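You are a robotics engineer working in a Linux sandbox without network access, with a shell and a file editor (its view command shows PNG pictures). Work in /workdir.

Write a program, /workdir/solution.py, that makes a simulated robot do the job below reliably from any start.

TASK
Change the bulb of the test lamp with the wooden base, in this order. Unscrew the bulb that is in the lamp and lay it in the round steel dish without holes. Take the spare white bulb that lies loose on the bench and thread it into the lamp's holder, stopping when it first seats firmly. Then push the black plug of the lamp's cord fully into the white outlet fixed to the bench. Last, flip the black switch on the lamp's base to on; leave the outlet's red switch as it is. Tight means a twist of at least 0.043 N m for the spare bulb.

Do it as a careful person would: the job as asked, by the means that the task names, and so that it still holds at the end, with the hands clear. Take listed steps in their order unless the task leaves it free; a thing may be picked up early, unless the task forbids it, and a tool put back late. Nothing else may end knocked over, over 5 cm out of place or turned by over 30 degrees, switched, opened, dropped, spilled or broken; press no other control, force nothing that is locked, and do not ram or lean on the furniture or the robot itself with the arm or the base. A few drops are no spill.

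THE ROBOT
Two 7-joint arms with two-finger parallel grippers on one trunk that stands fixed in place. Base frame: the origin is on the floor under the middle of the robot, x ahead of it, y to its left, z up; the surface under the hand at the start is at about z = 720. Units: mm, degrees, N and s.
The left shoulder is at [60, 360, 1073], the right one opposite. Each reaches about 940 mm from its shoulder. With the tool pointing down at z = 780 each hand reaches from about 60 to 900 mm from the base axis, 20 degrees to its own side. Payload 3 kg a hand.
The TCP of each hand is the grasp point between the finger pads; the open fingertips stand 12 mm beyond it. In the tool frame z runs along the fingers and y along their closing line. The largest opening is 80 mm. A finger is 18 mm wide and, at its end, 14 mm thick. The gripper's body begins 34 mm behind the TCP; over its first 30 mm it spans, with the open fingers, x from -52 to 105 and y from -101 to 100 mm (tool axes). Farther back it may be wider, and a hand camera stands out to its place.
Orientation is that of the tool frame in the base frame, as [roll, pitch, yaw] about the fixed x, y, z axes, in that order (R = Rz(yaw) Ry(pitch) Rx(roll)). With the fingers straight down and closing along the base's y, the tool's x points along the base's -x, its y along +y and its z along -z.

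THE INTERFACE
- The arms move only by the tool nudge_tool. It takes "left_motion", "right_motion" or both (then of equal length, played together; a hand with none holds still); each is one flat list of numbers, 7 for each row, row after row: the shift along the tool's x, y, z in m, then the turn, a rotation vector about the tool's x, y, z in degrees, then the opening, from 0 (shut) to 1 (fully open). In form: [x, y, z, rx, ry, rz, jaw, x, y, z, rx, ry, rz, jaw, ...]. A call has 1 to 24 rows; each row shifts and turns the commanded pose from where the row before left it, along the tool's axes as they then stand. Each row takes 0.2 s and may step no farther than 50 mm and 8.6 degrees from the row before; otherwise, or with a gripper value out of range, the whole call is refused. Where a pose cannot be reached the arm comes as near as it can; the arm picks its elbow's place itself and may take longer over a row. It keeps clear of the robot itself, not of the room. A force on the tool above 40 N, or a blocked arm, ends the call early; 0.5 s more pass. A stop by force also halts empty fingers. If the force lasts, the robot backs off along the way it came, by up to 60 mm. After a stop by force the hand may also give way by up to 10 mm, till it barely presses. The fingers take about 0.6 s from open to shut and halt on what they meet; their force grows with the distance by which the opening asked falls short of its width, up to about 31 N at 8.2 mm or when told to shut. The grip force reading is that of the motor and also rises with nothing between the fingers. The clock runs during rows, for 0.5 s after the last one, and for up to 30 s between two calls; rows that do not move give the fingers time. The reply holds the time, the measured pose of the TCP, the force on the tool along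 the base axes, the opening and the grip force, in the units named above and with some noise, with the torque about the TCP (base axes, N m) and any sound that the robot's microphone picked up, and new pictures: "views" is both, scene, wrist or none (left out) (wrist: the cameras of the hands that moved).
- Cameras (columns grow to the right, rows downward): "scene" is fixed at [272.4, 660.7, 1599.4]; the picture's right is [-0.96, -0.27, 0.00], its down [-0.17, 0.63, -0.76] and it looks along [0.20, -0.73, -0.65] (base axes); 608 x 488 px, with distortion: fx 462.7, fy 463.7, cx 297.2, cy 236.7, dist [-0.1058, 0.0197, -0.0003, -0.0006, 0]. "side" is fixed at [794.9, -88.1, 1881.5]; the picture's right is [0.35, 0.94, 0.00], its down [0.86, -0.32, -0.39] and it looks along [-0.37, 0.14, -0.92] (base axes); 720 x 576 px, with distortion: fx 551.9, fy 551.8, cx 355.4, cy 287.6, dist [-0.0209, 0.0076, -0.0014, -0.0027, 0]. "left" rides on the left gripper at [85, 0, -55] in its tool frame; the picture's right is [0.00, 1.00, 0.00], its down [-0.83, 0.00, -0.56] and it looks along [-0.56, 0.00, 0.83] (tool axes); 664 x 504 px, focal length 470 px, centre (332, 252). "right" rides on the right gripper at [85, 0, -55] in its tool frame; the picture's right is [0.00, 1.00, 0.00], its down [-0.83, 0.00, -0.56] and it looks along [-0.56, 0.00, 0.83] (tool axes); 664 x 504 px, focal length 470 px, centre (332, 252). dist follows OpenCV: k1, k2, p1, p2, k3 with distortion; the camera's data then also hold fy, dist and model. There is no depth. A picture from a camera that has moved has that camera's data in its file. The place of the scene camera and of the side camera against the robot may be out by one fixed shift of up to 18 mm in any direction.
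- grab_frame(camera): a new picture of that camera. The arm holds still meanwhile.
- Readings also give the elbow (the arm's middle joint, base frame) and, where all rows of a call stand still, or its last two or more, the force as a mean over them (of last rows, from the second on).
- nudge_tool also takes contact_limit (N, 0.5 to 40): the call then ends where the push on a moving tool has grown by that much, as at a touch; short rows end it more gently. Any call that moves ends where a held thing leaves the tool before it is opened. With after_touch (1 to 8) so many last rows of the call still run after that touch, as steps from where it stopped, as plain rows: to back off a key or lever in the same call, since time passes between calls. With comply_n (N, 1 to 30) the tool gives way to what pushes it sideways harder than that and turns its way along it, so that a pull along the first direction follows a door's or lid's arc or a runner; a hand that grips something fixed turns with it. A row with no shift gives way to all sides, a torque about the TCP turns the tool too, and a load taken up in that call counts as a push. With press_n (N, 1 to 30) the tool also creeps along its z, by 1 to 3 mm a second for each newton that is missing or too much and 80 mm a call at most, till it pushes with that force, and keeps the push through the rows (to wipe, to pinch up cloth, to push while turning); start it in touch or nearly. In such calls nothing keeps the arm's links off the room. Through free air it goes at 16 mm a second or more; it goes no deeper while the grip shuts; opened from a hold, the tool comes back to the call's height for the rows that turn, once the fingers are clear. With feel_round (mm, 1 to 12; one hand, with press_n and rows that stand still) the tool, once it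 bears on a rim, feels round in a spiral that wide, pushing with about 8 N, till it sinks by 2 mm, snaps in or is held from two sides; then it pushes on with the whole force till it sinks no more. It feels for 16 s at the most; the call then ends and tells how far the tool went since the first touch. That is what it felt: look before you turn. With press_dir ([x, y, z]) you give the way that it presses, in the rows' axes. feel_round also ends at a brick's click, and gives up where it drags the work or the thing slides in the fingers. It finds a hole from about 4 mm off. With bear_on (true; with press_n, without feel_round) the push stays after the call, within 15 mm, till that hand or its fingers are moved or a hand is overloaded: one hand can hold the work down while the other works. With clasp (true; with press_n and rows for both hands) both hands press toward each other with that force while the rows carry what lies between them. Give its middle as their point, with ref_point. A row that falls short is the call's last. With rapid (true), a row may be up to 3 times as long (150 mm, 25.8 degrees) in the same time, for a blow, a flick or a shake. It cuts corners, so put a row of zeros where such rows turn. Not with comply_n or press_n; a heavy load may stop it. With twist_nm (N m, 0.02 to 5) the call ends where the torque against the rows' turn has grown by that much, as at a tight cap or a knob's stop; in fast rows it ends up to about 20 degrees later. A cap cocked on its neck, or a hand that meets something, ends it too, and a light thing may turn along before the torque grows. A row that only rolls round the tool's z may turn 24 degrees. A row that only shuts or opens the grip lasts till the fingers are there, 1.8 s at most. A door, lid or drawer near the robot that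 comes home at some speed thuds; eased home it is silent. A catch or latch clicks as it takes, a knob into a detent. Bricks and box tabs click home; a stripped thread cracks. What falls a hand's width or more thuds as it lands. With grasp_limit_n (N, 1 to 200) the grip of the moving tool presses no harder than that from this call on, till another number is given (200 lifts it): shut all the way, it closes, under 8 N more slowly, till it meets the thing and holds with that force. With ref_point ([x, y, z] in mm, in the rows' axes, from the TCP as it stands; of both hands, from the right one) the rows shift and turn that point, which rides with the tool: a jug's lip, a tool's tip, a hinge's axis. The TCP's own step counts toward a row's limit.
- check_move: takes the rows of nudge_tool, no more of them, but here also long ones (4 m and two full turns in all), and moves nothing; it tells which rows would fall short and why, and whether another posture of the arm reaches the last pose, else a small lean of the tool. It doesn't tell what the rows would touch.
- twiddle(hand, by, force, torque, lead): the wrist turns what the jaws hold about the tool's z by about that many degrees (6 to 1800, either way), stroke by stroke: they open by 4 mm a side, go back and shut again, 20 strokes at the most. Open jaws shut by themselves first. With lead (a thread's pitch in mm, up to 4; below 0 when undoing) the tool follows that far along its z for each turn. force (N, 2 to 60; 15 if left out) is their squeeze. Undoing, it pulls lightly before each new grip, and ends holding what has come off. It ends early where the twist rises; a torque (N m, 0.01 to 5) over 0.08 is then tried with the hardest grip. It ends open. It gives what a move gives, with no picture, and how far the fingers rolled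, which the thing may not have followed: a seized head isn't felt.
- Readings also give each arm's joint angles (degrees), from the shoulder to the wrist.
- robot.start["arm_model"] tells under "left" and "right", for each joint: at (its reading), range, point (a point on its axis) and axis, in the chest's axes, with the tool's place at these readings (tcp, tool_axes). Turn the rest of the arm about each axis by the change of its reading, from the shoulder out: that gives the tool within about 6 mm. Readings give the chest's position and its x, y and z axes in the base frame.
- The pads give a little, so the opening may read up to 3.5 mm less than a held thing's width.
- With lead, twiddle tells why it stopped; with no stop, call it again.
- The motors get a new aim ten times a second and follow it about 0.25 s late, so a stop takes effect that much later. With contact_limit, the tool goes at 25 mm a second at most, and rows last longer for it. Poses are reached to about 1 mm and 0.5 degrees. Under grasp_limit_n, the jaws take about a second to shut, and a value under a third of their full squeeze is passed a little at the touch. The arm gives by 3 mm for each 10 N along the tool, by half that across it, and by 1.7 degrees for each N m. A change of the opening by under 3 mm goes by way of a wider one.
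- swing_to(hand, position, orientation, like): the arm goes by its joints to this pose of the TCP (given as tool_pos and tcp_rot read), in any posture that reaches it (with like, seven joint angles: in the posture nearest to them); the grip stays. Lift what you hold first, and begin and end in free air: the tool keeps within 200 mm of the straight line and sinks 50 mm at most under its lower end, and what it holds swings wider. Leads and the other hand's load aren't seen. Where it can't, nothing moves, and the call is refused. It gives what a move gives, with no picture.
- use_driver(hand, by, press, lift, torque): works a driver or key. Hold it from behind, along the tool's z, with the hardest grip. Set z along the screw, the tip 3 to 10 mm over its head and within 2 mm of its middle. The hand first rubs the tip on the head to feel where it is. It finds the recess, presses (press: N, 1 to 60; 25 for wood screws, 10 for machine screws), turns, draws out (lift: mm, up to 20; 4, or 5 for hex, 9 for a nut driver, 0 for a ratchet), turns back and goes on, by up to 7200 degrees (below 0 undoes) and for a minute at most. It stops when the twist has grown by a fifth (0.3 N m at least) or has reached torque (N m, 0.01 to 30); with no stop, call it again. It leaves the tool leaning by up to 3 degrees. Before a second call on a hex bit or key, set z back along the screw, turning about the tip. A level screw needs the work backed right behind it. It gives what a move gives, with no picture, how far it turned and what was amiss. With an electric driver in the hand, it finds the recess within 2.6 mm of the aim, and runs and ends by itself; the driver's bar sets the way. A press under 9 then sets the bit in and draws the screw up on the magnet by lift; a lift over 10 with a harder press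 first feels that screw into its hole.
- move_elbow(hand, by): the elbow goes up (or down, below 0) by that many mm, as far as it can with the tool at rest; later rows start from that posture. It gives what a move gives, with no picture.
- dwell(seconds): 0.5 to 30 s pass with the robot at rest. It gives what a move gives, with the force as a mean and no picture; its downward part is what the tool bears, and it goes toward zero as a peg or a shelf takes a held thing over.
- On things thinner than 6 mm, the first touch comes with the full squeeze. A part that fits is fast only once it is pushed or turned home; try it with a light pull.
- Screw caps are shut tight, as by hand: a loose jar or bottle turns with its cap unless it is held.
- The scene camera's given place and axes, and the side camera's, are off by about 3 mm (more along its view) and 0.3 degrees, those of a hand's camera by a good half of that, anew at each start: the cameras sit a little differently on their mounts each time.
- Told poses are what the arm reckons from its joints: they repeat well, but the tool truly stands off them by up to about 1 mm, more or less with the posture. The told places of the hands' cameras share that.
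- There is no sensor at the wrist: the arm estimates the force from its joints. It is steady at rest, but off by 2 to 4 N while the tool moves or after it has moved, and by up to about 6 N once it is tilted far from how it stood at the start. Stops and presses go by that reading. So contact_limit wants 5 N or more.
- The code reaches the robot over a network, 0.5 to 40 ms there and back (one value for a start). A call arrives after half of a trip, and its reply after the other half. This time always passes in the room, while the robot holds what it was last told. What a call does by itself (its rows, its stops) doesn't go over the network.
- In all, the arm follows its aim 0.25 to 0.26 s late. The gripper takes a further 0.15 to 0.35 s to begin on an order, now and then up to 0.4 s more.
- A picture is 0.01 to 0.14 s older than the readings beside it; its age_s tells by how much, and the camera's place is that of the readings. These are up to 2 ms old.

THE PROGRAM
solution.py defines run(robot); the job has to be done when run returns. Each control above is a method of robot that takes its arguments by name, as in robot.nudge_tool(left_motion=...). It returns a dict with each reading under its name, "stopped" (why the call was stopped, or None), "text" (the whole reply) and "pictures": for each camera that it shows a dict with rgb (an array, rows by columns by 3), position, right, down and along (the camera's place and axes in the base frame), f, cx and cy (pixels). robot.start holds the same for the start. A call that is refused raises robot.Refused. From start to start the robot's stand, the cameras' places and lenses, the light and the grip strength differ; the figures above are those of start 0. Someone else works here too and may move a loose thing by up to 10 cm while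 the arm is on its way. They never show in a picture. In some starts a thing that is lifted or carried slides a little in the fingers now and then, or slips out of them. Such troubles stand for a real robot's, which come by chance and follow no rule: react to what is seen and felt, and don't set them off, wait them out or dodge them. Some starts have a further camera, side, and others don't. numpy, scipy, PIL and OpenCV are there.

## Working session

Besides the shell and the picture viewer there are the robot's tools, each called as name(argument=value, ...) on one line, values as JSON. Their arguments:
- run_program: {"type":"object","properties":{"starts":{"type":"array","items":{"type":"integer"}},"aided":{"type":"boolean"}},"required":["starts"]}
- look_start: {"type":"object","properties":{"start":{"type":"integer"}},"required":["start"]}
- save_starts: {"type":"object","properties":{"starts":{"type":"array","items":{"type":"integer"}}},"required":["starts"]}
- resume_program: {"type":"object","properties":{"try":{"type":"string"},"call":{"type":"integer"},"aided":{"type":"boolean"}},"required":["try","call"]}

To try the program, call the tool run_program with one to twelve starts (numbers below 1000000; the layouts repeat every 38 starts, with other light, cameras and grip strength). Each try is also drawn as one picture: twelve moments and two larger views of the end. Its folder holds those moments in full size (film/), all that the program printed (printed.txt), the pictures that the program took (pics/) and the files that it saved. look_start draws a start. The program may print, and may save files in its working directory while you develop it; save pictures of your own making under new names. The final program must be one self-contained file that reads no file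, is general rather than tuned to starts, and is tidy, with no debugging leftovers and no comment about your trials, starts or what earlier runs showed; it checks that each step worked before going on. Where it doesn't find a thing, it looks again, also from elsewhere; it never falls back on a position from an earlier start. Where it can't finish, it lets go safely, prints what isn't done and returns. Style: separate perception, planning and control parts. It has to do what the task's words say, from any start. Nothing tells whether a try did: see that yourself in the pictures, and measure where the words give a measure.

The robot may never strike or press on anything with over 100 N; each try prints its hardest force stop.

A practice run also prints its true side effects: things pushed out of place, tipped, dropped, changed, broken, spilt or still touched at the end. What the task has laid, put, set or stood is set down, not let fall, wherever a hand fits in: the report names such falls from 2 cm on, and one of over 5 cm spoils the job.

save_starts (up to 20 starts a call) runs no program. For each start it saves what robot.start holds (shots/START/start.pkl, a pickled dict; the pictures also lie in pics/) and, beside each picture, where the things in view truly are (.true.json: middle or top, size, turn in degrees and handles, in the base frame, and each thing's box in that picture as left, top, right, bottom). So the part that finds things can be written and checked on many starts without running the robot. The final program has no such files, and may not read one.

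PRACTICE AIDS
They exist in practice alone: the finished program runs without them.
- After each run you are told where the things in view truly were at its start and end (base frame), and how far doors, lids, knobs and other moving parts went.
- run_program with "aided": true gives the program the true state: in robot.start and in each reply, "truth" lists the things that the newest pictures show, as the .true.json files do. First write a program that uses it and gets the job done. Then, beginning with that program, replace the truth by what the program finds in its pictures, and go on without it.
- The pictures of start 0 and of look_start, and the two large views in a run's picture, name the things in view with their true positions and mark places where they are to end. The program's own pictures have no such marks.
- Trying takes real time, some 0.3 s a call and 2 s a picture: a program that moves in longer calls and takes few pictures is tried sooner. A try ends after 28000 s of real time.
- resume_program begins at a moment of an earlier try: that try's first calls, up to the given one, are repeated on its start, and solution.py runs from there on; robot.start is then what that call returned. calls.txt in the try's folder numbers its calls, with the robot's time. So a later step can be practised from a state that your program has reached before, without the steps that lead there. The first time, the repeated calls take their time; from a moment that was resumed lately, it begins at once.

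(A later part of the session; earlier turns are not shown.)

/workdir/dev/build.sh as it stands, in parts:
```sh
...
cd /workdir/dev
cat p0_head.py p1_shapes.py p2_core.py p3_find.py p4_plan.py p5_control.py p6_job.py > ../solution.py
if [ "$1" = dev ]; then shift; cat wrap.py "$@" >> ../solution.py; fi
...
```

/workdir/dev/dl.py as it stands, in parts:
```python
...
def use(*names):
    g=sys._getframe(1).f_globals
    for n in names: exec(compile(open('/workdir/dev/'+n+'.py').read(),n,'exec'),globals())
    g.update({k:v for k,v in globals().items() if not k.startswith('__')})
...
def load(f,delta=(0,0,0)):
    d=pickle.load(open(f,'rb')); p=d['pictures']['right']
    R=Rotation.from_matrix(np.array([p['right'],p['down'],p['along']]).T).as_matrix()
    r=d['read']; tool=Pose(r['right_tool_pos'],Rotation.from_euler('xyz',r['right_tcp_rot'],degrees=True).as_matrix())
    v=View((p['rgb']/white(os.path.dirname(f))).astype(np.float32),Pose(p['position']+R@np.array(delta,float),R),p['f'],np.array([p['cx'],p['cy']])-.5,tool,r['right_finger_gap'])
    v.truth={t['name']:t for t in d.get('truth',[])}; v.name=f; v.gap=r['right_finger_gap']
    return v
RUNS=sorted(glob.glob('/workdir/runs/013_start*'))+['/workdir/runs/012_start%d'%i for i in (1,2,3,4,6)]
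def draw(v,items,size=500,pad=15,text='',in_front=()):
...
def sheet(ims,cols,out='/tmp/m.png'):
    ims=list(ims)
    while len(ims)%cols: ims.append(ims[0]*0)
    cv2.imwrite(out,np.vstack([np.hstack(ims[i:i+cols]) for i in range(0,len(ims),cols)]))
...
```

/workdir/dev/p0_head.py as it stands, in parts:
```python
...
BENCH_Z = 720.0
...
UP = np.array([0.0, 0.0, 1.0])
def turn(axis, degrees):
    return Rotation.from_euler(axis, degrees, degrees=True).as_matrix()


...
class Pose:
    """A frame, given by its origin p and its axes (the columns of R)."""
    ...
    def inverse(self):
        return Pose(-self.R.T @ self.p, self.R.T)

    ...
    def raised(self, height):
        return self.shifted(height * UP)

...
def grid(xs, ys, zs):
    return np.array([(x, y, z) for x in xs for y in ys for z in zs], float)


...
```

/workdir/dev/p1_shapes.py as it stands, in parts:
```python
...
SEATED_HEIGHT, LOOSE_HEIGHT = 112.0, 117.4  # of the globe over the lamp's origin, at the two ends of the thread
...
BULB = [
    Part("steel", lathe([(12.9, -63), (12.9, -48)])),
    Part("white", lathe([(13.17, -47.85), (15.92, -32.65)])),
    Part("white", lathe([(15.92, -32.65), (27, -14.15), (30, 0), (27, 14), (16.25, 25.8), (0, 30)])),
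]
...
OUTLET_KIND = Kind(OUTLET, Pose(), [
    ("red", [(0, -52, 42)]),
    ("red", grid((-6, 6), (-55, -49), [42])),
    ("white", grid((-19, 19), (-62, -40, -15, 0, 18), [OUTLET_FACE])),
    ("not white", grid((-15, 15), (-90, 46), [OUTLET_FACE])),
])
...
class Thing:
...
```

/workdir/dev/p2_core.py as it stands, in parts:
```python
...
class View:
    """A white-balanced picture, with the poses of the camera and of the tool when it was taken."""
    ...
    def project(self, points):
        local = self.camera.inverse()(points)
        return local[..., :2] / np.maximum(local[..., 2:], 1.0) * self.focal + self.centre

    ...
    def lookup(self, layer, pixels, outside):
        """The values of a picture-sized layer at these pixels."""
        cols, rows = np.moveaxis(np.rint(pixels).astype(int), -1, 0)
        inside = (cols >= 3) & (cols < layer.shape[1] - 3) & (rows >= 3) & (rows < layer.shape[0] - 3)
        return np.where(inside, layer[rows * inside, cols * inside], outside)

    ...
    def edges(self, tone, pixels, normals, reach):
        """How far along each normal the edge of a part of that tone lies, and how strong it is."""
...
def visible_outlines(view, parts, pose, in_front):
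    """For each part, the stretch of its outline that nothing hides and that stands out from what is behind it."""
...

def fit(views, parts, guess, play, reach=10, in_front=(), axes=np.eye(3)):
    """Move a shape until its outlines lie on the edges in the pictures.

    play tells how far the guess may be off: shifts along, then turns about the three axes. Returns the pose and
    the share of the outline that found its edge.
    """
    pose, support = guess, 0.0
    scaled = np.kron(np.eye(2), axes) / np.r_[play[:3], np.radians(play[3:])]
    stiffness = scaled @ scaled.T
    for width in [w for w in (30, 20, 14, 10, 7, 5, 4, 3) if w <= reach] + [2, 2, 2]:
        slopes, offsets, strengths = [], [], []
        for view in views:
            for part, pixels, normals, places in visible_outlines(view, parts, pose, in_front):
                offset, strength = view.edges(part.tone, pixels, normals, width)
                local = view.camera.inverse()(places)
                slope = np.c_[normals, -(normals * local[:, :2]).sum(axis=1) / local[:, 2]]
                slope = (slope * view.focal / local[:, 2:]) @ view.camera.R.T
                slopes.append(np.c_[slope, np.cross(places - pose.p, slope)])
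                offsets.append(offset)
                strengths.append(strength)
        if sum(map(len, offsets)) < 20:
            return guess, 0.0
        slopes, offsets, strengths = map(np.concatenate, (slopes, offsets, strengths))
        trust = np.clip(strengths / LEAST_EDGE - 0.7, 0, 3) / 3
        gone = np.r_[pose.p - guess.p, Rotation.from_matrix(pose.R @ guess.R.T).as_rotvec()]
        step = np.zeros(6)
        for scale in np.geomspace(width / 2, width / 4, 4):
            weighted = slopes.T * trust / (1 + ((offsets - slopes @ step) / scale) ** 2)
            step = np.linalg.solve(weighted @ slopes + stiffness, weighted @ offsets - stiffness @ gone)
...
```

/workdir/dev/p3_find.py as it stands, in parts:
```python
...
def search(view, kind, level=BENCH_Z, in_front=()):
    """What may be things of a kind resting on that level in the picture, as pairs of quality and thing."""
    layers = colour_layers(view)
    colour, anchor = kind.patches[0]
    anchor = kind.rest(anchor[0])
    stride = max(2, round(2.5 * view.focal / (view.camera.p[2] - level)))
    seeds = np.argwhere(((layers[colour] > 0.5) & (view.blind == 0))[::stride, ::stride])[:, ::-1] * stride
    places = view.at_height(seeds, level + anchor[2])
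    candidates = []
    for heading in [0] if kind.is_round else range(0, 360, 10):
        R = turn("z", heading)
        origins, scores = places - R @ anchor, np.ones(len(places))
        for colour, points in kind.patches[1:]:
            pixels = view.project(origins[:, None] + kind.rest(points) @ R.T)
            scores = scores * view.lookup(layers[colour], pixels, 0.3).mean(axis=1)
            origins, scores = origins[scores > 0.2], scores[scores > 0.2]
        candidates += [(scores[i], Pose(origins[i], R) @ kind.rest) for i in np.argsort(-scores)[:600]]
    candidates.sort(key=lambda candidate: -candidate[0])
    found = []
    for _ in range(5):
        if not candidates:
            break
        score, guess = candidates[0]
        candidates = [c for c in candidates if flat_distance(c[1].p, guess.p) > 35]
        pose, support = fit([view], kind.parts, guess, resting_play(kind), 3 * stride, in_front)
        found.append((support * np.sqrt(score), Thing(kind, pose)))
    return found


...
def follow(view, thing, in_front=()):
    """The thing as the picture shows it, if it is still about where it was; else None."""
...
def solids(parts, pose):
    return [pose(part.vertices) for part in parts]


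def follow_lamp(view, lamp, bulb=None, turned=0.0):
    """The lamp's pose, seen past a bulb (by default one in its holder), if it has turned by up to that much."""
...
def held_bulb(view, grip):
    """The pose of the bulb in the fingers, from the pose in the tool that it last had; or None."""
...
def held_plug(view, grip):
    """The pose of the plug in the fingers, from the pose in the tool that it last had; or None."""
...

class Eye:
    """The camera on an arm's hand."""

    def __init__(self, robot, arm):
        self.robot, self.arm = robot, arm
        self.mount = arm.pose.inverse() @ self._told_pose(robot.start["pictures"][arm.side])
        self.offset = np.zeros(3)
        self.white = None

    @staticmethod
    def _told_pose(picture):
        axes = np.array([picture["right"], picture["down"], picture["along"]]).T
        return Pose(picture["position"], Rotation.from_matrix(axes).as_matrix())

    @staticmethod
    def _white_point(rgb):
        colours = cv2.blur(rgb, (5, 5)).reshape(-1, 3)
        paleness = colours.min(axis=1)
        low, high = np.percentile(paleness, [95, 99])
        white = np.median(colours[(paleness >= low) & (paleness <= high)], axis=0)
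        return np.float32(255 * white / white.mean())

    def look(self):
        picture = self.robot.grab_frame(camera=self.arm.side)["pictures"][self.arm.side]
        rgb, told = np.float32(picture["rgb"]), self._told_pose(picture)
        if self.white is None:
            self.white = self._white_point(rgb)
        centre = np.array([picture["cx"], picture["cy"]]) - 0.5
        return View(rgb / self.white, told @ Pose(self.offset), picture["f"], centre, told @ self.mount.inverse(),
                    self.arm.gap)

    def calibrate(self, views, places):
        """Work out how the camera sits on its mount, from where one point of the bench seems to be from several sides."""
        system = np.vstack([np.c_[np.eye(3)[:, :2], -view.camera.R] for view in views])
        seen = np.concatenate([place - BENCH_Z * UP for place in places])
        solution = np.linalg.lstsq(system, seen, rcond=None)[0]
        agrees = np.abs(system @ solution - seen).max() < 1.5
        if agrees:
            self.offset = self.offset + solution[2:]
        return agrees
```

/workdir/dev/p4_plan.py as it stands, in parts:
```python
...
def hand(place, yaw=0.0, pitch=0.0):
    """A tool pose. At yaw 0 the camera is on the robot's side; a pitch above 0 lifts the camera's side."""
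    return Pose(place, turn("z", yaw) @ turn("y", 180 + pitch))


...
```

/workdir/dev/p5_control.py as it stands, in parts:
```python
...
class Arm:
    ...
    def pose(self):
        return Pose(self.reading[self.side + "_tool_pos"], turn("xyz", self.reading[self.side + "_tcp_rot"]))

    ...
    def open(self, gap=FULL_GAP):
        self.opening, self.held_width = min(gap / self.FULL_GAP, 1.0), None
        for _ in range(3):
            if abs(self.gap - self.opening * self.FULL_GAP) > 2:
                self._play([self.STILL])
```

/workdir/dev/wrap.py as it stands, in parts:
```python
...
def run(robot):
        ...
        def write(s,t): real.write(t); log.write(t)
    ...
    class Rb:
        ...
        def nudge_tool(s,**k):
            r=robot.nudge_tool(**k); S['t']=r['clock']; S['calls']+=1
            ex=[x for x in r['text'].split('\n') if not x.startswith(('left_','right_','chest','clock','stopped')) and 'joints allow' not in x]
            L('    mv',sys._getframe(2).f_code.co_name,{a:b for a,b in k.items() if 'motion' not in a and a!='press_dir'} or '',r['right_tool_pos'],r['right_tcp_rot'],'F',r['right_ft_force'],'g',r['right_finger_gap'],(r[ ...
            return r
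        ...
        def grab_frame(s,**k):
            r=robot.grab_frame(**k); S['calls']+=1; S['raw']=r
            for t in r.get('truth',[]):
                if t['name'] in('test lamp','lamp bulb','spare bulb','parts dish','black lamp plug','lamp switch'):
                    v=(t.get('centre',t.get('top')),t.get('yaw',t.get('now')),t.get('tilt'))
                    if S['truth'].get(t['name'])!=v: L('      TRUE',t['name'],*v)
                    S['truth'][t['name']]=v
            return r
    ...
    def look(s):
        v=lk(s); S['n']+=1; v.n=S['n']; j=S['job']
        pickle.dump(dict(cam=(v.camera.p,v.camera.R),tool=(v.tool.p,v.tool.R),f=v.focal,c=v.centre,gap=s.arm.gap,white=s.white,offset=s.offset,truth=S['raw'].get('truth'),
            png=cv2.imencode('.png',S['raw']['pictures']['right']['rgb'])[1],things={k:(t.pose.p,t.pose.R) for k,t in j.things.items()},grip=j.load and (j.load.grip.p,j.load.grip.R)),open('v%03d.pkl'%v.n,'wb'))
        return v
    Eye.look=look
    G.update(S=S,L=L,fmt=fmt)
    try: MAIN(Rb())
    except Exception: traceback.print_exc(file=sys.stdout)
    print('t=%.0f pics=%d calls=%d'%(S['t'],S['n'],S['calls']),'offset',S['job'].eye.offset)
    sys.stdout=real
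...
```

```bash
cd /workdir/dev && cat >> dl.py <<'EOF'
def loadv(run,n):
    if not run.startswith('/'): run='/workdir/runs/'+run
    d=pickle.load(open('%s/v%03d.pkl'%(run,n),'rb'))
    rgb=cv2.imdecode(d['png'],1)
    v=View(np.float32(rgb)/d['white'],Pose(*d['cam']),d['f'],d['c'],Pose(*d['tool']),d['gap'])
    v.truth={t['name']:t for t in d.get('truth') or []}; v.name='%s/v%03d.pkl'%(run,n); v.gap=d['gap']; v.rgb=rgb; v.d=d
    v.things={k:Pose(*x) for k,x in d['things'].items()}; v.grip=d['grip'] and Pose(*d['grip'])
    return v
EOF
cat > t_mount.py <<'EOF'
from dl import *; use('p0_head','p1_shapes','p2_core','p3_find')
import re
np.set_printoptions(precision=2,suppress=True,linewidth=200)
for run in ('015_start0','015_start1','015_start2'):
    last=None; seen={}
    for l in open('/workdir/runs/'+run+'/log.txt'):
        m=re.search(r'mv \w+ .*?(\[[^\]]*\]) (\[[^\]]*\]) F',l)
        if m: last=Pose(eval(m[1]),turn('xyz',eval(m[2])))
        m=re.search(r' v(\d+) ',l)
        if m and int(m[1]) not in seen: seen[int(m[1])]=last
    print(run)
    for n in (1,2,3,4,7,24,25,27,41,45,49,67,89,92):
        if n not in seen: continue
        v=loadv(run,n); t=seen[n]
        rel=t.inverse()@v.camera@Pose(-v.d['offset'])
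        print(n,t.p,'yaw %.0f'%t.heading,'diff',v.tool.p-t.p,'rot',Rotation.from_matrix(v.tool.R@t.R.T).as_rotvec(degrees=True),'rel',rel.p)
EOF
python3 t_mount.py
```

```text
015_start0
1 [ 509.5 -100.2 1231. ] yaw -180 diff [ 0.47 -0.32 -0.17] rot [ 0.05 -0.02  0.08] rel [ 84.82  -1.67 -54.01]
2 [ 699.3 -131.4  893.8] yaw -45 diff [-1.05 -1.82  0.24] rot [ 0.1  -0.07  0.02] rel [ 85.87   0.9  -54.15]
3 [ 699.  -131.3  895.1] yaw -130 diff [-0.73 -0.09  0.23] rot [-0.01 -0.1   0.03] rel [ 85.89  -0.67 -54.1 ]
4 [ 700.4 -131.5  895.5] yaw 145 diff [ 0.62 -0.38 -0.06] rot [-0.01  0.01  0.1 ] rel [ 84.56  -1.3  -53.89]
7 [ 699.4 -132.5  832.5] yaw 145 diff [ 0.65 -0.39  0.07] rot [0.01 0.02 0.05] rel [ 84.52  -1.21 -54.05]
24 [ 696.4 -134.6  846.3] yaw -180 diff [-1.03 -0.16  0.02] rot [-0.05  0.02 -0.01] rel [ 85.99  -1.36 -54.71]
25 [499.  187.7 833.1] yaw 180 diff [0.54 0.13 0.01] rot [0.01 0.01 0.1 ] rel [ 84.81  -1.17 -54.21]
27 [340.9 -51.5 860.4] yaw -135 diff [-0.89 -0.01  0.11] rot [ 0.01 -0.04  0.01] rel [ 85.97  -0.57 -54.  ]
41 [ 699.3 -132.4  838.8] yaw -25 diff [-1.01 -2.04  0.06] rot [ 0.11 -0.13  0.05] rel [ 85.19   1.15 -54.09]
45 [ 699.9 -133.3  836.6] yaw -97 diff [-1.44 -1.08 -0.04] rot [-0.04 -0.05  0.05] rel [ 86.51   0.07 -53.95]
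49 [ 700.7 -133.7  835.4] yaw 166 diff [ 0.43 -0.06  0.21] rot [0.02 0.03 0.07] rel [ 84.83  -1.28 -54.22]
67 [ 700.6 -132.8  833.9] yaw -25 diff [-0.84 -2.26  0.27] rot [ 0.12 -0.04 -0.01] rel [ 85.5    1.34 -54.2 ]
89 [547.9 -49.6 869.4] yaw 180 diff [-0.07  0.16 -0.16] rot [-0.03  0.02  0.11] rel [ 85.27  -1.1  -53.81]
92 [611.   49.6 829.9] yaw -180 diff [-0.67  0.18 -0.07] rot [-0.1   0.01 -0.05] rel [ 85.81  -0.98 -54.39]
015_start1
1 [ 510.3 -100.6 1230. ] yaw -180 diff [ 0.28 -0.1   0.56] rot [ 0.04 -0.05  0.05] rel [ 84.39   0.4  -54.65]
2 [ 702.6 -229.4  895.7] yaw -45 diff [1.57 0.81 0.41] rot [ 0.16 -0.11 -0.09] rel [ 84.88  -0.77 -54.45]
3 [ 701.7 -228.   893.6] yaw -130 diff [ 0.81 -0.27  0.26] rot [ 0.03 -0.13  0.05] rel [ 84.08  -0.19 -54.21]
4 [ 701.3 -229.5  894.4] yaw 145 diff [-0.49  0.91  0.32] rot [-0.01 -0.01 -0.03] rel [ 85.23   1.1  -54.4 ]
7 [ 699.8 -230.2  832.7] yaw 145 diff [-0.38  0.81  0.07] rot [0.02 0.05 0.01] rel [ 85.02   1.04 -54.25]
24 [ 702.2 -229.9  834.4] yaw 180 diff [0.28 0.3  0.25] rot [-0.08  0.04  0.03] rel [ 83.99   0.94 -54.4 ]
25 [ 699.9 -228.   846.7] yaw -180 diff [-0.26  0.11 -0.67] rot [-0.04 -0.01 -0.04] rel [ 84.97   0.77 -53.8 ]
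27 [489.3  88.6 910.6] yaw 180 diff [0.28 0.09 0.21] rot [ 0.02  0.04 -0.03] rel [ 84.1    0.69 -54.46]
41 [ 700.7 -230.   837.5] yaw -25 diff [1.5  1.1  0.48] rot [ 0.12 -0.06 -0.04] rel [ 85.18  -0.85 -54.6 ]
45 [ 701.5 -230.   836.8] yaw -121 diff [ 0.8  -0.19  0.18] rot [ 0.01 -0.16 -0.04] rel [ 84.13  -0.   -54.16]
49 [ 700.9 -230.6  835.7] yaw 143 diff [-0.33  0.83 -0.  ] rot [ 0.04  0.01 -0.05] rel [ 85.02   1.11 -54.15]
67 [ 697.7 -232.6  833.4] yaw -49 diff [1.69 0.86 0.43] rot [ 0.13 -0.11 -0.01] rel [ 84.78  -1.07 -54.5 ]
89 [ 539.4 -163.3  807.2] yaw 120 diff [0.24 0.44 0.33] rot [0.06 0.03 0.14] rel [ 84.65   0.97 -54.25]
92 [610.1 -50.3 801. ] yaw -179 diff [-0.8   0.   -0.81] rot [-0.04  0.01 -0.11] rel [ 85.42   0.79 -54.14]
015_start2
1 [ 509.8 -100.6 1229.6] yaw -180 diff [0.79 0.25 0.71] rot [ 0.02  0.02 -0.06] rel [ 83.54  -0.09 -55.04]
2 [ 700.4 -179.3  894.5] yaw -45 diff [ 1.9  -1.4  -0.21] rot [-0.19 -0.1  -0.06] rel [ 86.04  -0.67 -54.1 ]
3 [ 699.6 -180.9  893.3] yaw -131 diff [ 0.44 -0.79 -0.03] rot [-0.04  0.04 -0.04] rel [ 84.17  -1.14 -54.06]
4 [ 701.2 -179.3  894.9] yaw 145 diff [0.54 0.45 0.15] rot [ 0.09 -0.07 -0.03] rel [ 83.71   0.25 -54.15]
7 [ 700.8 -181.   832.1] yaw 146 diff [0.48 0.9  0.23] rot [ 0.08 -0.13  0.04] rel [ 84.07   0.48 -54.14]
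24 [ 706.1 -184.2  838.1] yaw 160 diff [0.44 0.4  0.11] rot [ 0.09 -0.09 -0.05] rel [ 83.67   0.14 -54.03]
25 [ 705.6 -185.   835.5] yaw 180 diff [-0.01  0.05  0.01] rot [ 0.02 -0.02 -0.05] rel [ 83.92  -0.25 -53.99]
27 [502.  140.  834.5] yaw 180 diff [0.75 0.16 0.73] rot [-0.01 -0.   -0.  ] rel [ 83.57  -0.18 -54.98]
41 [ 703.1 -183.3  837.4] yaw -25 diff [ 2.04 -1.02 -0.14] rot [-0.19 -0.12 -0.  ] rel [ 86.    -0.41 -54.11]
45 [ 703.6 -183.5  838. ] yaw -73 diff [ 1.55 -1.67 -0.23] rot [-0.14 -0.03 -0.04] rel [ 85.81  -1.3  -53.95]
49 [ 703.8 -184.6  836.8] yaw -169 diff [-0.09  0.08  0.04] rot [ 0.06 -0.03 -0.07] rel [ 84.01  -0.21 -53.98]
67 [ 700.3 -184.2  834. ] yaw -25 diff [ 2.42 -1.13 -0.02] rot [-0.22 -0.06 -0.05] rel [ 86.42  -0.46 -54.15]
89 [ 541.2 -115.5  786.5] yaw 121 diff [1.67 0.4  0.84] rot [ 0.03 -0.17 -0.09] rel [ 84.19   1.04 -54.87]
92 [612.1   0.7 796.6] yaw -180 diff [-0.21  0.22 -1.07] rot [-0.02 -0.08  0.02] rel [ 84.88  -0.16 -53.28]
```

```bash
cd /workdir/dev && cat > t_mount2.py <<'EOF'
from dl import *; use('p0_head','p1_shapes','p2_core','p3_find')
import re
from scipy.optimize import least_squares
np.set_printoptions(precision=2,suppress=True,linewidth=200)
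def solve(T,C,tag):
    A=np.vstack([np.c_[t.R,np.eye(3)] for t in T]); b=np.concatenate([c.p-t.p for t,c in zip(T,C)])
    x=np.linalg.lstsq(A,b,rcond=None)[0]; r=(A@x-b).reshape(-1,3)
    M0=T[0].R.T@C[0].R
    rv=lambda v:Rotation.from_rotvec(v,degrees=True).as_matrix()
    f=lambda y:np.concatenate([Rotation.from_matrix(rv(y[:3])@t.R@M0@rv(y[3:])@c.R.T).as_rotvec(degrees=True) for t,c in zip(T,C)])
    s=least_squares(f,np.zeros(6)); M=M0@rv(s.x[3:])
    print(tag,len(T),'m',x[:3],'c',x[3:],'res',r.std(0),'| E',s.x[:3],'M',Rotation.from_matrix(M).as_euler('xyz',degrees=True),'res',s.fun.reshape(-1,3).std(0))
for run in ('015_start0','015_start1','015_start2'):
    last=None; seen={}
    for l in open('/workdir/runs/'+run+'/log.txt'):
        m=re.search(r'mv \w+ .*?(\[[^\]]*\]) (\[[^\]]*\]) F',l)
        if m: last=Pose(eval(m[1]),turn('xyz',eval(m[2])))
        m=re.search(r' v(\d+) ',l)
        if m and int(m[1]) not in seen: seen[int(m[1])]=last
    T=[];C=[]
    for n in seen:
        d=pickle.load(open('/workdir/runs/%s/v%03d.pkl'%(run,n),'rb')); T.append(seen[n]); C.append(Pose(*d['cam'])@Pose(-d['offset']))
    solve(T,C,run)
for run in RUNS:
    T=[];C=[]
    for f in sorted(glob.glob(run+'/*.pkl')):
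        d=pickle.load(open(f,'rb')); p=d['pictures'].get('right')
        if p is None: continue
        r=d['read']; T.append(Pose(r['right_tool_pos'],turn('xyz',r['right_tcp_rot']))); C.append(Eye._told_pose(p))
    solve(T,C,run[-11:])
EOF
python3 t_mount2.py; cat ../start0/pics/000_right.json | head -40
```

```text
015_start0 100 m [ 85.05   0.02 -55.  ] c [-0.31 -1.23 -0.91] res [0.16 0.17 0.15] | E [ 0.04 -0.02 -0.07] M [-34.21  -0.    89.99] res [0.03 0.03 0.04]
015_start1 96 m [ 85.05   0.07 -54.96] c [ 0.55  0.67 -0.64] res [0.2  0.22 0.16] | E [ 0.08 -0.02 -0.07] M [-34.21  -0.    90.  ] res [0.03 0.03 0.04]
015_start2 97 m [ 85.11  -0.   -54.9 ] c [ 1.28 -0.23 -0.81] res [0.16 0.17 0.15] | E [-0.07 -0.09 -0.05] M [-34.21   0.    90.02] res [0.03 0.03 0.03]
013_start10 58 m [ 85.09   0.   -54.96] c [ 1.16 -0.11 -0.82] res [0.16 0.15 0.16] | E [-0.    0.01 -0.02] M [-34.21  -0.    89.98] res [0.03 0.03 0.03]
013_start11 52 m [ 85.11  -0.03 -54.91] c [ 0.85  0.28 -0.53] res [0.18 0.16 0.15] | E [ 0.    0.02 -0.04] M [-34.21   0.    89.99] res [0.03 0.03 0.03]
013_start12 47 m [ 85.03   0.01 -54.97] c [ 0.72  0.43 -0.65] res [0.16 0.14 0.14] | E [-0.   -0.06  0.03] M [-34.21   0.    90.  ] res [0.03 0.03 0.03]
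013_start13 54 m [ 85.     0.04 -54.92] c [ 0.38 -0.98 -0.66] res [0.14 0.17 0.16] | E [-0.04  0.02 -0.04] M [-34.22  -0.    89.99] res [0.03 0.03 0.04]
013_start14 57 m [ 85.09   0.02 -54.95] c [-0.51 -0.9  -0.69] res [0.21 0.23 0.18] | E [-0.04 -0.01 -0.01] M [-34.22   0.01  90.01] res [0.04 0.04 0.04]
013_start15 53 m [ 85.09   0.02 -54.95] c [-0.42  0.83 -0.68] res [0.16 0.17 0.17] | E [ 0.06 -0.01  0.03] M [-34.21  -0.01  90.  ] res [0.03 0.03 0.03]
013_start16 52 m [ 85.03  -0.02 -54.93] c [ 0.02 -1.24 -0.84] res [0.17 0.17 0.15] | E [ 0.03 -0.01  0.01] M [-34.21   0.01  90.  ] res [0.03 0.03 0.03]
013_start17 51 m [ 85.09  -0.01 -55.  ] c [-0.64 -1.02 -0.89] res [0.14 0.17 0.18] | E [-0.03 -0.06  0.14] M [-34.21  -0.01  90.01] res [0.04 0.04 0.04]
/013_start5 51 m [ 85.1    0.02 -54.92] c [ 0.34 -0.98 -0.64] res [0.16 0.22 0.19] | E [-0.04  0.04  0.04] M [-34.21  -0.02  90.  ] res [0.03 0.04 0.03]
/013_start7 57 m [ 85.05   0.02 -55.05] c [-1.02  0.46 -0.84] res [0.16 0.15 0.15] | E [ 0.04 -0.02 -0.02] M [-34.21  -0.    90.  ] res [0.03 0.03 0.03]
/013_start8 51 m [ 85.1   -0.04 -54.93] c [-0.11 -0.74 -0.52] res [0.17 0.17 0.14] | E [-0.02  0.01  0.04] M [-34.22   0.    90.  ] res [0.03 0.03 0.03]
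/013_start9 48 m [ 85.07   0.06 -54.94] c [-0.45  1.08 -0.82] res [0.17 0.2  0.14] | E [-0.07 -0.06 -0.04] M [-34.21  -0.01  89.99] res [0.03 0.04 0.04]
/012_start1 53 m [ 85.09   0.02 -54.97] c [ 0.59  0.7  -0.65] res [0.17 0.18 0.19] | E [ 0.07 -0.02 -0.05] M [-34.22  -0.01  90.01] res [0.03 0.04 0.04]
/012_start2 51 m [ 85.09  -0.02 -54.89] c [ 1.31 -0.28 -0.86] res [0.15 0.15 0.15] | E [-0.06 -0.07 -0.07] M [-34.22  -0.    89.98] res [0.03 0.03 0.03]
/012_start3 50 m [ 85.08   0.05 -54.9 ] c [ 0.52 -0.76 -0.54] res [0.16 0.16 0.2 ] | E [-0.04  0.02 -0.01] M [-34.21   0.01  90.01] res [0.03 0.04 0.05]
/012_start4 50 m [ 85.05  -0.05 -54.95] c [ 0.83 -0.47 -0.72] res [0.18 0.16 0.19] | E [-0.06 -0.   -0.04] M [-34.22  -0.    90.  ] res [0.03 0.03 0.04]
/012_start6 54 m [ 85.03   0.02 -54.98] c [ 0.89 -0.67 -0.8 ] res [0.17 0.17 0.18] | E [0.03 0.12 0.04] M [-34.21   0.01  90.  ] res [0.03 0.03 0.03]
{"position": [344.2, -227.1, 1422.0], "right": [0.0016, 1.0, 0.0013], "down": [0.8276, -0.002, 0.5612], "along": [0.5612, 0.0002, -0.8277], "f": 470.5, "cx": 332.0, "cy": 252.0, "age_s": 0.079}
```

```bash
cd /workdir/dev && cat > t_mount3.py <<'EOF'
from dl import *; use('p0_head','p1_shapes','p2_core','p3_find')
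import re
np.set_printoptions(precision=2,suppress=True,linewidth=200)
M=Pose((85,0,-55),turn('xyz',(-34.215,0,90)))
for run in ('015_start0','015_start1','015_start2'):
    last=None; seen={}
    for l in open('/workdir/runs/'+run+'/log.txt'):
        m=re.search(r'mv \w+ .*?(\[[^\]]*\]) (\[[^\]]*\]) F',l)
        if m: last=Pose(eval(m[1]),turn('xyz',eval(m[2])))
        m=re.search(r' v(\d+) ',l)
        if m and int(m[1]) not in seen: seen[int(m[1])]=last
    print(run)
    for n in (1,2,3,4,5,6,7):
        v=loadv(run,n); v.camera=seen[n]@M; 
        t=loadv(run,2).things['lamp']
        p=follow_lamp(v,t); print(n,'%.0f'%seen[n].heading,p.p if p else None,v.focal)
    for n in seen:
        v=loadv(run,n)
        if v.grip is not None and v.gap>50 and abs(seen[n].tilt-180)<5:
            v.camera=seen[n]@M; v.tool=seen[n]; b=held_bulb(v,v.grip); print('bulb',n,(v.tool.inverse()@b).p)
        if v.grip is not None and v.gap<50:
            v.camera=seen[n]@M; v.tool=seen[n]; b=held_plug(v,v.grip); print('plug',n,(v.tool.inverse()@b).p,end=' ')
            o=follow(v,Thing(OUTLET_KIND,v.things['outlet'])); print(o and o.pose.p)
EOF
python3 t_mount3.py; python3 - <<'EOF'
import pickle
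d=pickle.load(open('/workdir/runs/013_start5/over.pkl','rb')); print(d.keys()); print(d.get('text'))
EOF
```

```text
015_start0
1 -180 [ 699.59 -129.57  719.19] 470.5
2 -45 [ 699.15 -130.73  719.34] 470.5
3 -130 [ 700.43 -130.5   719.41] 470.5
4 145 [ 699.96 -131.46  719.33] 470.5
5 -135 [ 700.66 -130.08  719.46] 470.5
6 145 [ 700.98 -131.81  719.22] 470.5
7 145 [ 700.93 -131.69  719.26] 470.5
bulb 28 [-0.96  0.28  0.36]
bulb 29 [-0.96  0.28  0.37]
bulb 30 [-0.95  0.28  0.36]
bulb 31 [-0.71  0.3  -0.15]
bulb 32 [-0.72  0.3  -0.13]
bulb 33 [-0.71  0.3  -0.14]
bulb 34 [-0.73  0.3  -0.11]
bulb 35 [-0.73  0.29 -0.12]
bulb 36 [-0.73  0.3  -0.11]
bulb 37 [-0.78  0.3  -0.03]
plug 91 [ 5.76  0.44 19.71] [620.4   49.03 719.73]
plug 92 [ 5.85  0.4  19.56] [621.59  48.35 720.07]
plug 93 [ 5.98  0.39 19.52] [621.84  48.54 719.99]
plug 94 [ 5.85  0.39 19.62] [621.87  48.68 719.73]
plug 95 [ 5.87  0.38 19.56] [622.19  48.41 719.84]
plug 96 [ 5.84  0.39 19.59] [622.07  48.28 720.  ]
plug 97 [ 5.84  0.38 19.56] [622.19  48.35 719.66]
015_start1
1 -180 [ 701.28 -230.03  723.67] 470.5
2 -45 [ 700.28 -229.48  721.37] 470.5
3 -130 [ 700.46 -230.33  721.4 ] 470.5
4 145 [ 699.78 -230.94  721.41] 470.5
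5 -134 [ 700.69 -230.36  721.24] 470.5
6 145 [ 699.41 -230.7   721.7 ] 470.5
7 145 [ 699.21 -230.84  721.43] 470.5
bulb 29 [ 0.52 -0.7  -0.69]
bulb 30 [ 0.53 -0.68 -0.65]
bulb 31 [ 0.54 -0.69 -0.68]
bulb 32 [ 0.53 -0.69 -0.67]
bulb 33 [ 0.5  -0.69 -0.62]
bulb 34 [ 0.49 -0.68 -0.6 ]
bulb 35 [ 0.51 -0.69 -0.63]
bulb 36 [ 0.5  -0.69 -0.61]
bulb 37 [ 0.51 -0.69 -0.63]
bulb 38 [ 0.52 -0.68 -0.53]
plug 90 [ 5.77 -0.5  16.44] [619.59 -51.77 720.82]
plug 91 [ 5.87 -0.54 16.31] [618.85 -50.98 721.35]
plug 92 [ 5.81 -0.55 16.41] [619.22 -50.86 721.28]
plug 93 [ 5.96 -0.55 16.27] [619.06 -50.88 720.88]
015_start2
1 -180 [ 699.59 -179.14  721.09] 470.5
2 -45 [ 698.48 -179.97  719.76] 470.5
3 -131 [ 699.8  -179.08  719.6 ] 470.5
4 145 [ 701.07 -179.98  719.95] 470.5
5 -135 [ 699.94 -179.    719.4 ] 470.5
6 145 [ 701.14 -180.2   719.79] 470.5
7 146 [ 701.2  -180.26  719.68] 470.5
bulb 30 [-0.53  0.56  0.17]
bulb 31 [-0.53  0.56  0.19]
bulb 32 [-0.54  0.56  0.2 ]
bulb 33 [-0.53  0.56  0.18]
bulb 34 [-0.54  0.56  0.2 ]
bulb 35 [-0.56  0.56  0.22]
bulb 36 [-0.56  0.56  0.23]
bulb 37 [-0.52  0.56  0.18]
bulb 38 [-0.54  0.56  0.2 ]
bulb 39 [-0.55  0.57  0.24]
plug 89 [ 5.7   0.81 19.07] [620.45  -0.83 719.43]
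plug 90 [ 5.87  0.79 18.9 ] [620.56   0.28 720.69]
plug 91 [ 6.06  0.78 18.78] [620.75   0.48 720.5 ]
plug 92 [ 6.02  0.79 18.84] [620.79   0.48 720.71]
plug 93 [ 5.95  0.78 18.9 ] [621.47   0.58 720.63]
plug 94 [ 5.98  0.78 18.87] [621.44   0.46 720.74]
dict_keys(['stopped', 'text', 'taken', 'truth', 'pictures', 'read'])
taken
```

```bash
cd /workdir/dev && cat > t_bih.py <<'EOF'
from dl import *; use('p0_head','p1_shapes','p2_core','p3_find')
import re
np.set_printoptions(precision=2,suppress=True,linewidth=200)
ims=[]
for run in ('015_start0','015_start1','015_start2'):
    out=[]
    for l in open('/workdir/runs/'+run+'/log.txt'):
        m=re.search(r'bulb_in_holder v(\d+) ',l)
        if not m: continue
        v=loadv(run,int(m[1])); lamp=follow_lamp(v,v.things['lamp'])
        pose, support = fit([v], BULB[2:], Pose(lamp.p).raised(SEATED_HEIGHT + 3), (1, 1, 5, 0.3, 0.3, 0.01), 20)
        out.append('%s:%.2f'%(m[1],support))
        if 'None' in l or m[1] in('5','7'): ims.append(draw(v,[(BULB[2:],pose)],420,text='%.2f %s'%(support,pose.p-lamp.p)))
    print(run,*out)
for run,n in (('015_start0',99),('015_start0',100)):
    v=loadv(run,n); ims.append(cv2.resize(v.rgb[...,::-1],(420,420)))
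sheet(ims[:3]+ims[4:6]+ims[-3:],4)
EOF
python3 t_bih.py; grep -h "globe_br\|plug_gap v" ../runs/015_start*/log.txt
```

```text
015_start0 5:0.95 6:0.78 7:0.78 10:0.80 11:0.80 14:0.78 15:0.79 16:0.80 19:0.79 20:0.79 38:0.58 39:0.60 40:0.60 41:0.59 51:0.58 52:0.58 62:0.57 63:0.55 64:0.97 65:0.60 66:0.56 67:0.58 88:0.97
015_start1 5:0.99 6:0.78 9:0.78 10:0.78 11:0.79 12:0.78 15:0.78 16:0.80 19:0.79 20:0.79 21:0.79 39:0.63 40:0.62 50:0.61 51:0.60 52:0.60 62:0.54 63:0.96 64:0.56 65:0.58 87:1.00
015_start2 5:0.98 6:0.79 7:0.78 10:0.77 11:0.78 12:0.80 15:0.79 16:0.78 19:0.80 20:0.80 21:0.80 22:0.80 40:0.57 41:0.61 42:0.60 52:0.56 53:0.60 54:0.58 55:0.59 65:0.58 66:0.58 86:0.95
 248.9 c261    plug_gap v98  -> 0.04
 250.9 c264    globe_brightness v99  -> 0.53
 259.3 c274    globe_brightness v100  -> 0.91
 249.2 c248    plug_gap v94  -> 0.02
 251.1 c251    globe_brightness v95  -> 0.63
 259.4 c261    globe_brightness v96  -> 1.00
 223.9 c251    plug_gap v95  -> 0.04
 225.7 c254    globe_brightness v96  -> 0.45
 233.9 c264    globe_brightness v97  -> 0.93
```

View /tmp/m.png

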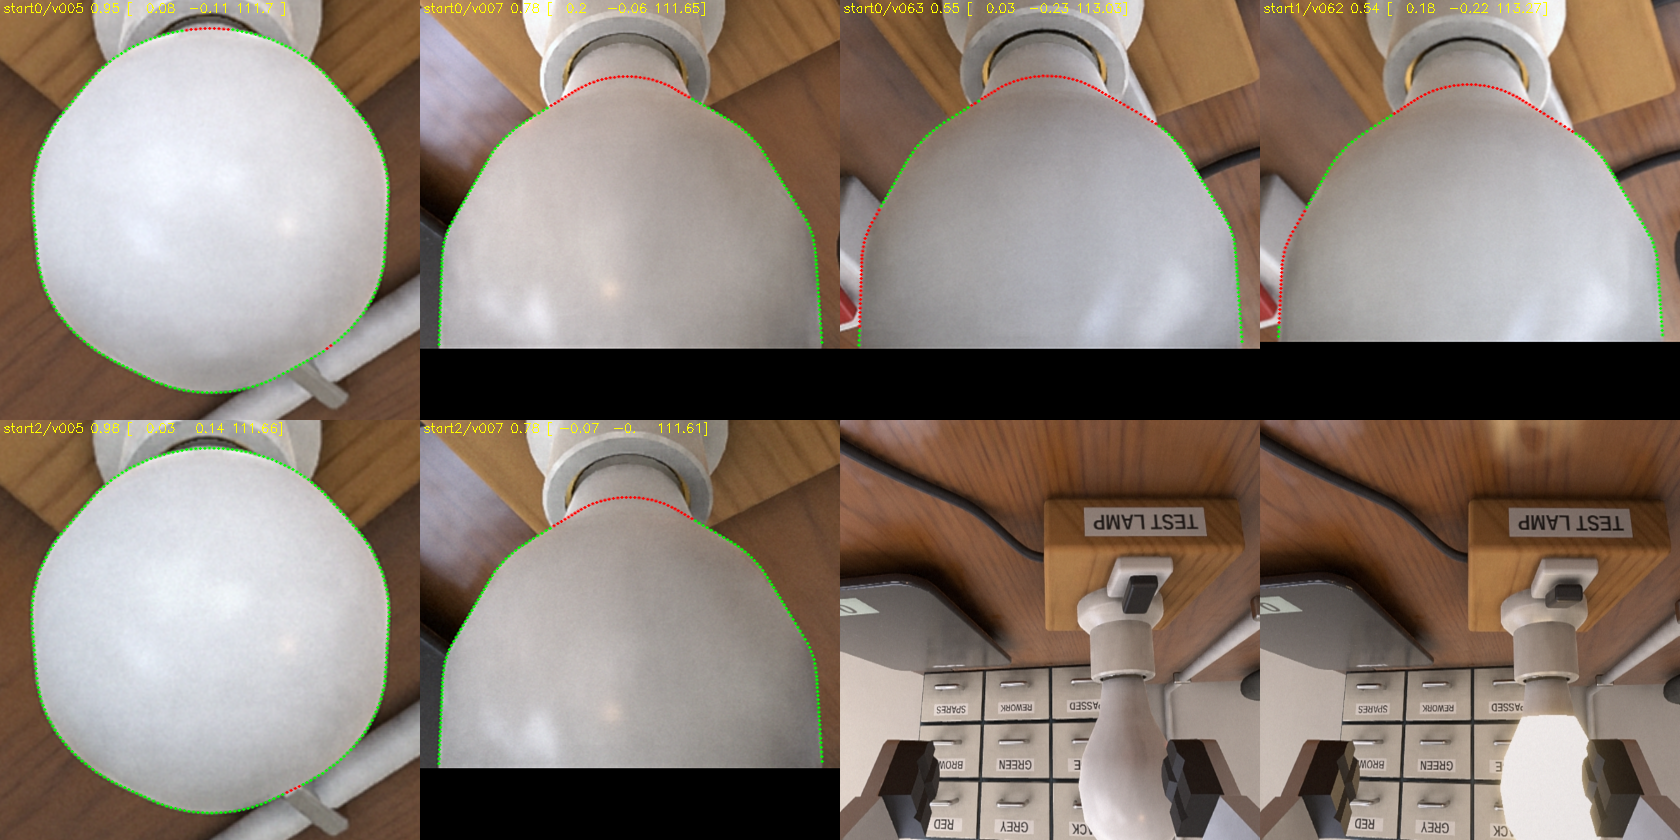

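```bash
cd /workdir/dev && cp -r /workdir/dev /workdir/dev_bak1 2>/dev/null; python3 - <<'EOF'
import re
def sub(f,a,b,n=1):
    s=open(f).read(); assert s.count(a)>=1,(f,a); 
    if n==1: assert s.count(a)==1,(f,a,s.count(a))
    open(f,'w').write(s.replace(a,b))
sub('p2_core.py','def fit(views, parts','def fit(view, parts')
sub('p2_core.py','on the edges in the pictures.','on the edges in the picture.')
sub('p2_core.py','''        for view in views:
            for part, pixels, normals, places in visible_outlines(view, parts, pose, in_front):
                offset, strength = view.edges(part.tone, pixels, normals, width)
                local = view.camera.inverse()(places)
                slope = np.c_[normals, -(normals * local[:, :2]).sum(axis=1) / local[:, 2]]
                slope = (slope * view.focal / local[:, 2:]) @ view.camera.R.T
                slopes.append(np.c_[slope, np.cross(places - pose.p, slope)])
                offsets.append(offset)
                strengths.append(strength)
''','''        for part, pixels, normals, places in visible_outlines(view, parts, pose, in_front):
            offset, strength = view.edges(part.tone, pixels, normals, width)
            local = view.camera.inverse()(places)
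            slope = np.c_[normals, -(normals * local[:, :2]).sum(axis=1) / local[:, 2]]
            slope = (slope * view.focal / local[:, 2:]) @ view.camera.R.T
            slopes.append(np.c_[slope, np.cross(places - pose.p, slope)])
            offsets.append(offset)
            strengths.append(strength)
''')
sub('p3_find.py','fit([view],','fit(view,',0)
s=open('p3_find.py').read()
i=s.index('class Eye:')
s=s[:i]+'''class Eye:
    """The camera on an arm's hand."""

    def __init__(self, robot, arm):
        self.robot, self.arm = robot, arm
        picture = robot.start["pictures"][arm.side]
        axes = np.array([picture["right"], picture["down"], picture["along"]]).T
        self.mount = arm.pose.inverse() @ Pose(picture["position"], Rotation.from_matrix(axes).as_matrix())
        self.white = None

    @staticmethod
    def _white_point(rgb):
        colours = cv2.blur(rgb, (5, 5)).reshape(-1, 3)
        paleness = colours.min(axis=1)
        low, high = np.percentile(paleness, [95, 99])
        white = np.median(colours[(paleness >= low) & (paleness <= high)], axis=0)
        return np.float32(255 * white / white.mean())

    def look(self):
        picture = self.robot.grab_frame(camera=self.arm.side)["pictures"][self.arm.side]
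        rgb, tool = np.float32(picture["rgb"]), self.arm.pose
        if self.white is None:
            self.white = self._white_point(rgb)
        centre = np.array([picture["cx"], picture["cy"]]) - 0.5
        return View(rgb / self.white, tool @ self.mount, picture["f"], centre, tool, self.arm.gap)

    def calibrate(self, views, places):
        """Correct the camera's mount, from where one point of the bench seems to be from several sides."""
        system = np.vstack([np.c_[np.eye(3)[:, :2], -view.camera.R] for view in views])
        seen = np.concatenate([place - BENCH_Z * UP for place in places])
        solution = np.linalg.lstsq(system, seen, rcond=None)[0]
        agrees = np.abs(system @ solution - seen).max() < 1.5
        if agrees:
            self.mount = self.mount @ Pose(solution[2:])
        return agrees
'''
open('p3_find.py','w').write(s)
sub('wrap.py','offset=s.offset,','')
sub('wrap.py',"'offset',S['job'].eye.offset","'mount',S['job'].eye.mount.p")
sub('wrap.py',"'g',r['right_finger_gap']","'Tz',r['right_torque'][2],'g',r['right_finger_gap']")
EOF
cat > t_bih.py <<'EOF'
from dl import *; use('p0_head','p1_shapes','p2_core','p3_find')
import re
np.set_printoptions(precision=2,suppress=True,linewidth=200)
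def sup(v,lamp):
    guess=Pose(lamp.p).raised(SEATED_HEIGHT + 3)
    return fit(v, BULB[2:], guess, (1, 1, 5, 0.3, 0.3, 0.01), 20, solids(BULB[1:2],guess))
for run in ('015_start0','015_start1','015_start2'):
    out=[]
    for l in open('/workdir/runs/'+run+'/log.txt'):
        m=re.search(r'bulb_in_holder v(\d+) ',l)
        if m:
            v=loadv(run,int(m[1])); lamp=follow_lamp(v,v.things['lamp']); out.append('%s:%.2f'%(m[1],sup(v,lamp)[1]))
        m=re.search(r'globe_brightness v(\d+) ',l)
        if m:
            v=loadv(run,int(m[1])); lamp=v.things['lamp']; g=v.image.mean(2)
            a=v.lookup(g,v.project(lamp(grid((-12, 0, 12), (-12, 0, 12), SEATED_HEIGHT + np.array([-12, 0, 12])))),0)
            b=v.lookup(g,v.project(lamp(grid([-15], (-10, 0, 10), (40,47,54)))),0)
            print('globe',np.percentile(a,[10,50,90]),'holder',np.percentile(b,[10,50,90]))
    print(run,*out)
print(os.listdir(RUNS[0]))
EOF
python3 t_bih.py
```

```text
globe [0.47 0.63 0.79] holder [0.42 0.49 0.59]
globe [0.9  0.91 0.92] holder [0.4  0.45 0.53]
015_start0 5:0.99 6:0.99 7:0.99 10:1.00 11:1.00 14:1.00 15:1.00 16:1.00 19:1.00 20:1.00 38:0.72 39:0.75 40:0.74 41:0.74 51:0.74 52:0.74 62:0.72 63:0.70 64:0.99 65:0.77 66:0.71 67:0.72 88:1.00
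globe [0.56 0.76 0.92] holder [0.54 0.58 0.68]
globe [1. 1. 1.] holder [0.51 0.56 0.65]
015_start1 5:0.99 6:0.98 9:1.00 10:1.00 11:0.99 12:1.00 15:1.00 16:1.00 19:1.00 20:1.00 21:1.00 39:0.79 40:0.79 50:0.78 51:0.77 52:0.77 62:0.70 63:1.00 64:0.74 65:0.74 87:1.00
globe [0.38 0.54 0.68] holder [0.36 0.41 0.49]
globe [0.92 0.93 0.94] holder [0.39 0.42 0.51]
015_start2 5:0.98 6:0.99 7:0.99 10:1.00 11:1.00 12:1.00 15:1.00 16:1.00 19:1.00 20:1.00 21:1.00 22:1.00 40:0.73 41:0.78 42:0.76 52:0.74 53:0.77 54:0.75 55:0.76 65:0.75 66:0.74 86:0.99
['in1.pkl', 'spare3.pkl', 'log.txt', 'film', 'outlet.pkl', 'dish2.pkl', 'in7.pkl', 'un1b.pkl', 'plug7.pkl', 'sw3.pkl', 'plug5.pkl', 'calls.txt', 'in2b.pkl', 'solution.py', 'hold2_0.pkl', 'oldup.pkl', 'in7b.pkl', 'spare0.pkl', 'in1b.pkl', 'un1.pkl', 'spare1.pkl', 'in0.pkl', 'lamp1.pkl', 'plug4.pkl', 'sw1.pkl', 'in6b.pkl', 'hold4_0.pkl', 'in5.pkl', 'in2.pkl', 'dish3.pkl', 'in3.pkl', 'plug3.pkl', 'hold1.pkl', 'plug10.pkl', 'sw0.pkl', 'un2.pkl', 'lamp0.pkl', 'plug2.pkl', 'sw2.pkl', 'dish0.pkl', 'in5b.pkl', 'plug0.pkl', 'in3b.pkl', 'plug8.pkl', 'un2b.pkl', 'plug9.pkl', 'lamp2.pkl', 'printed.txt', 'plug1.pkl', 'hold0.pkl', 'spare2.pkl', 'in6.pkl', 'un0.pkl', 'pics', 'regrasp.pkl', 'dish1.pkl', 'over.pkl', 'in4.pkl', 'over_end.pkl', 'un0b.pkl', 'in0b.pkl', 'in4b.pkl', 'plug6.pkl', 'film.png', 'hold3_0.pkl']
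```

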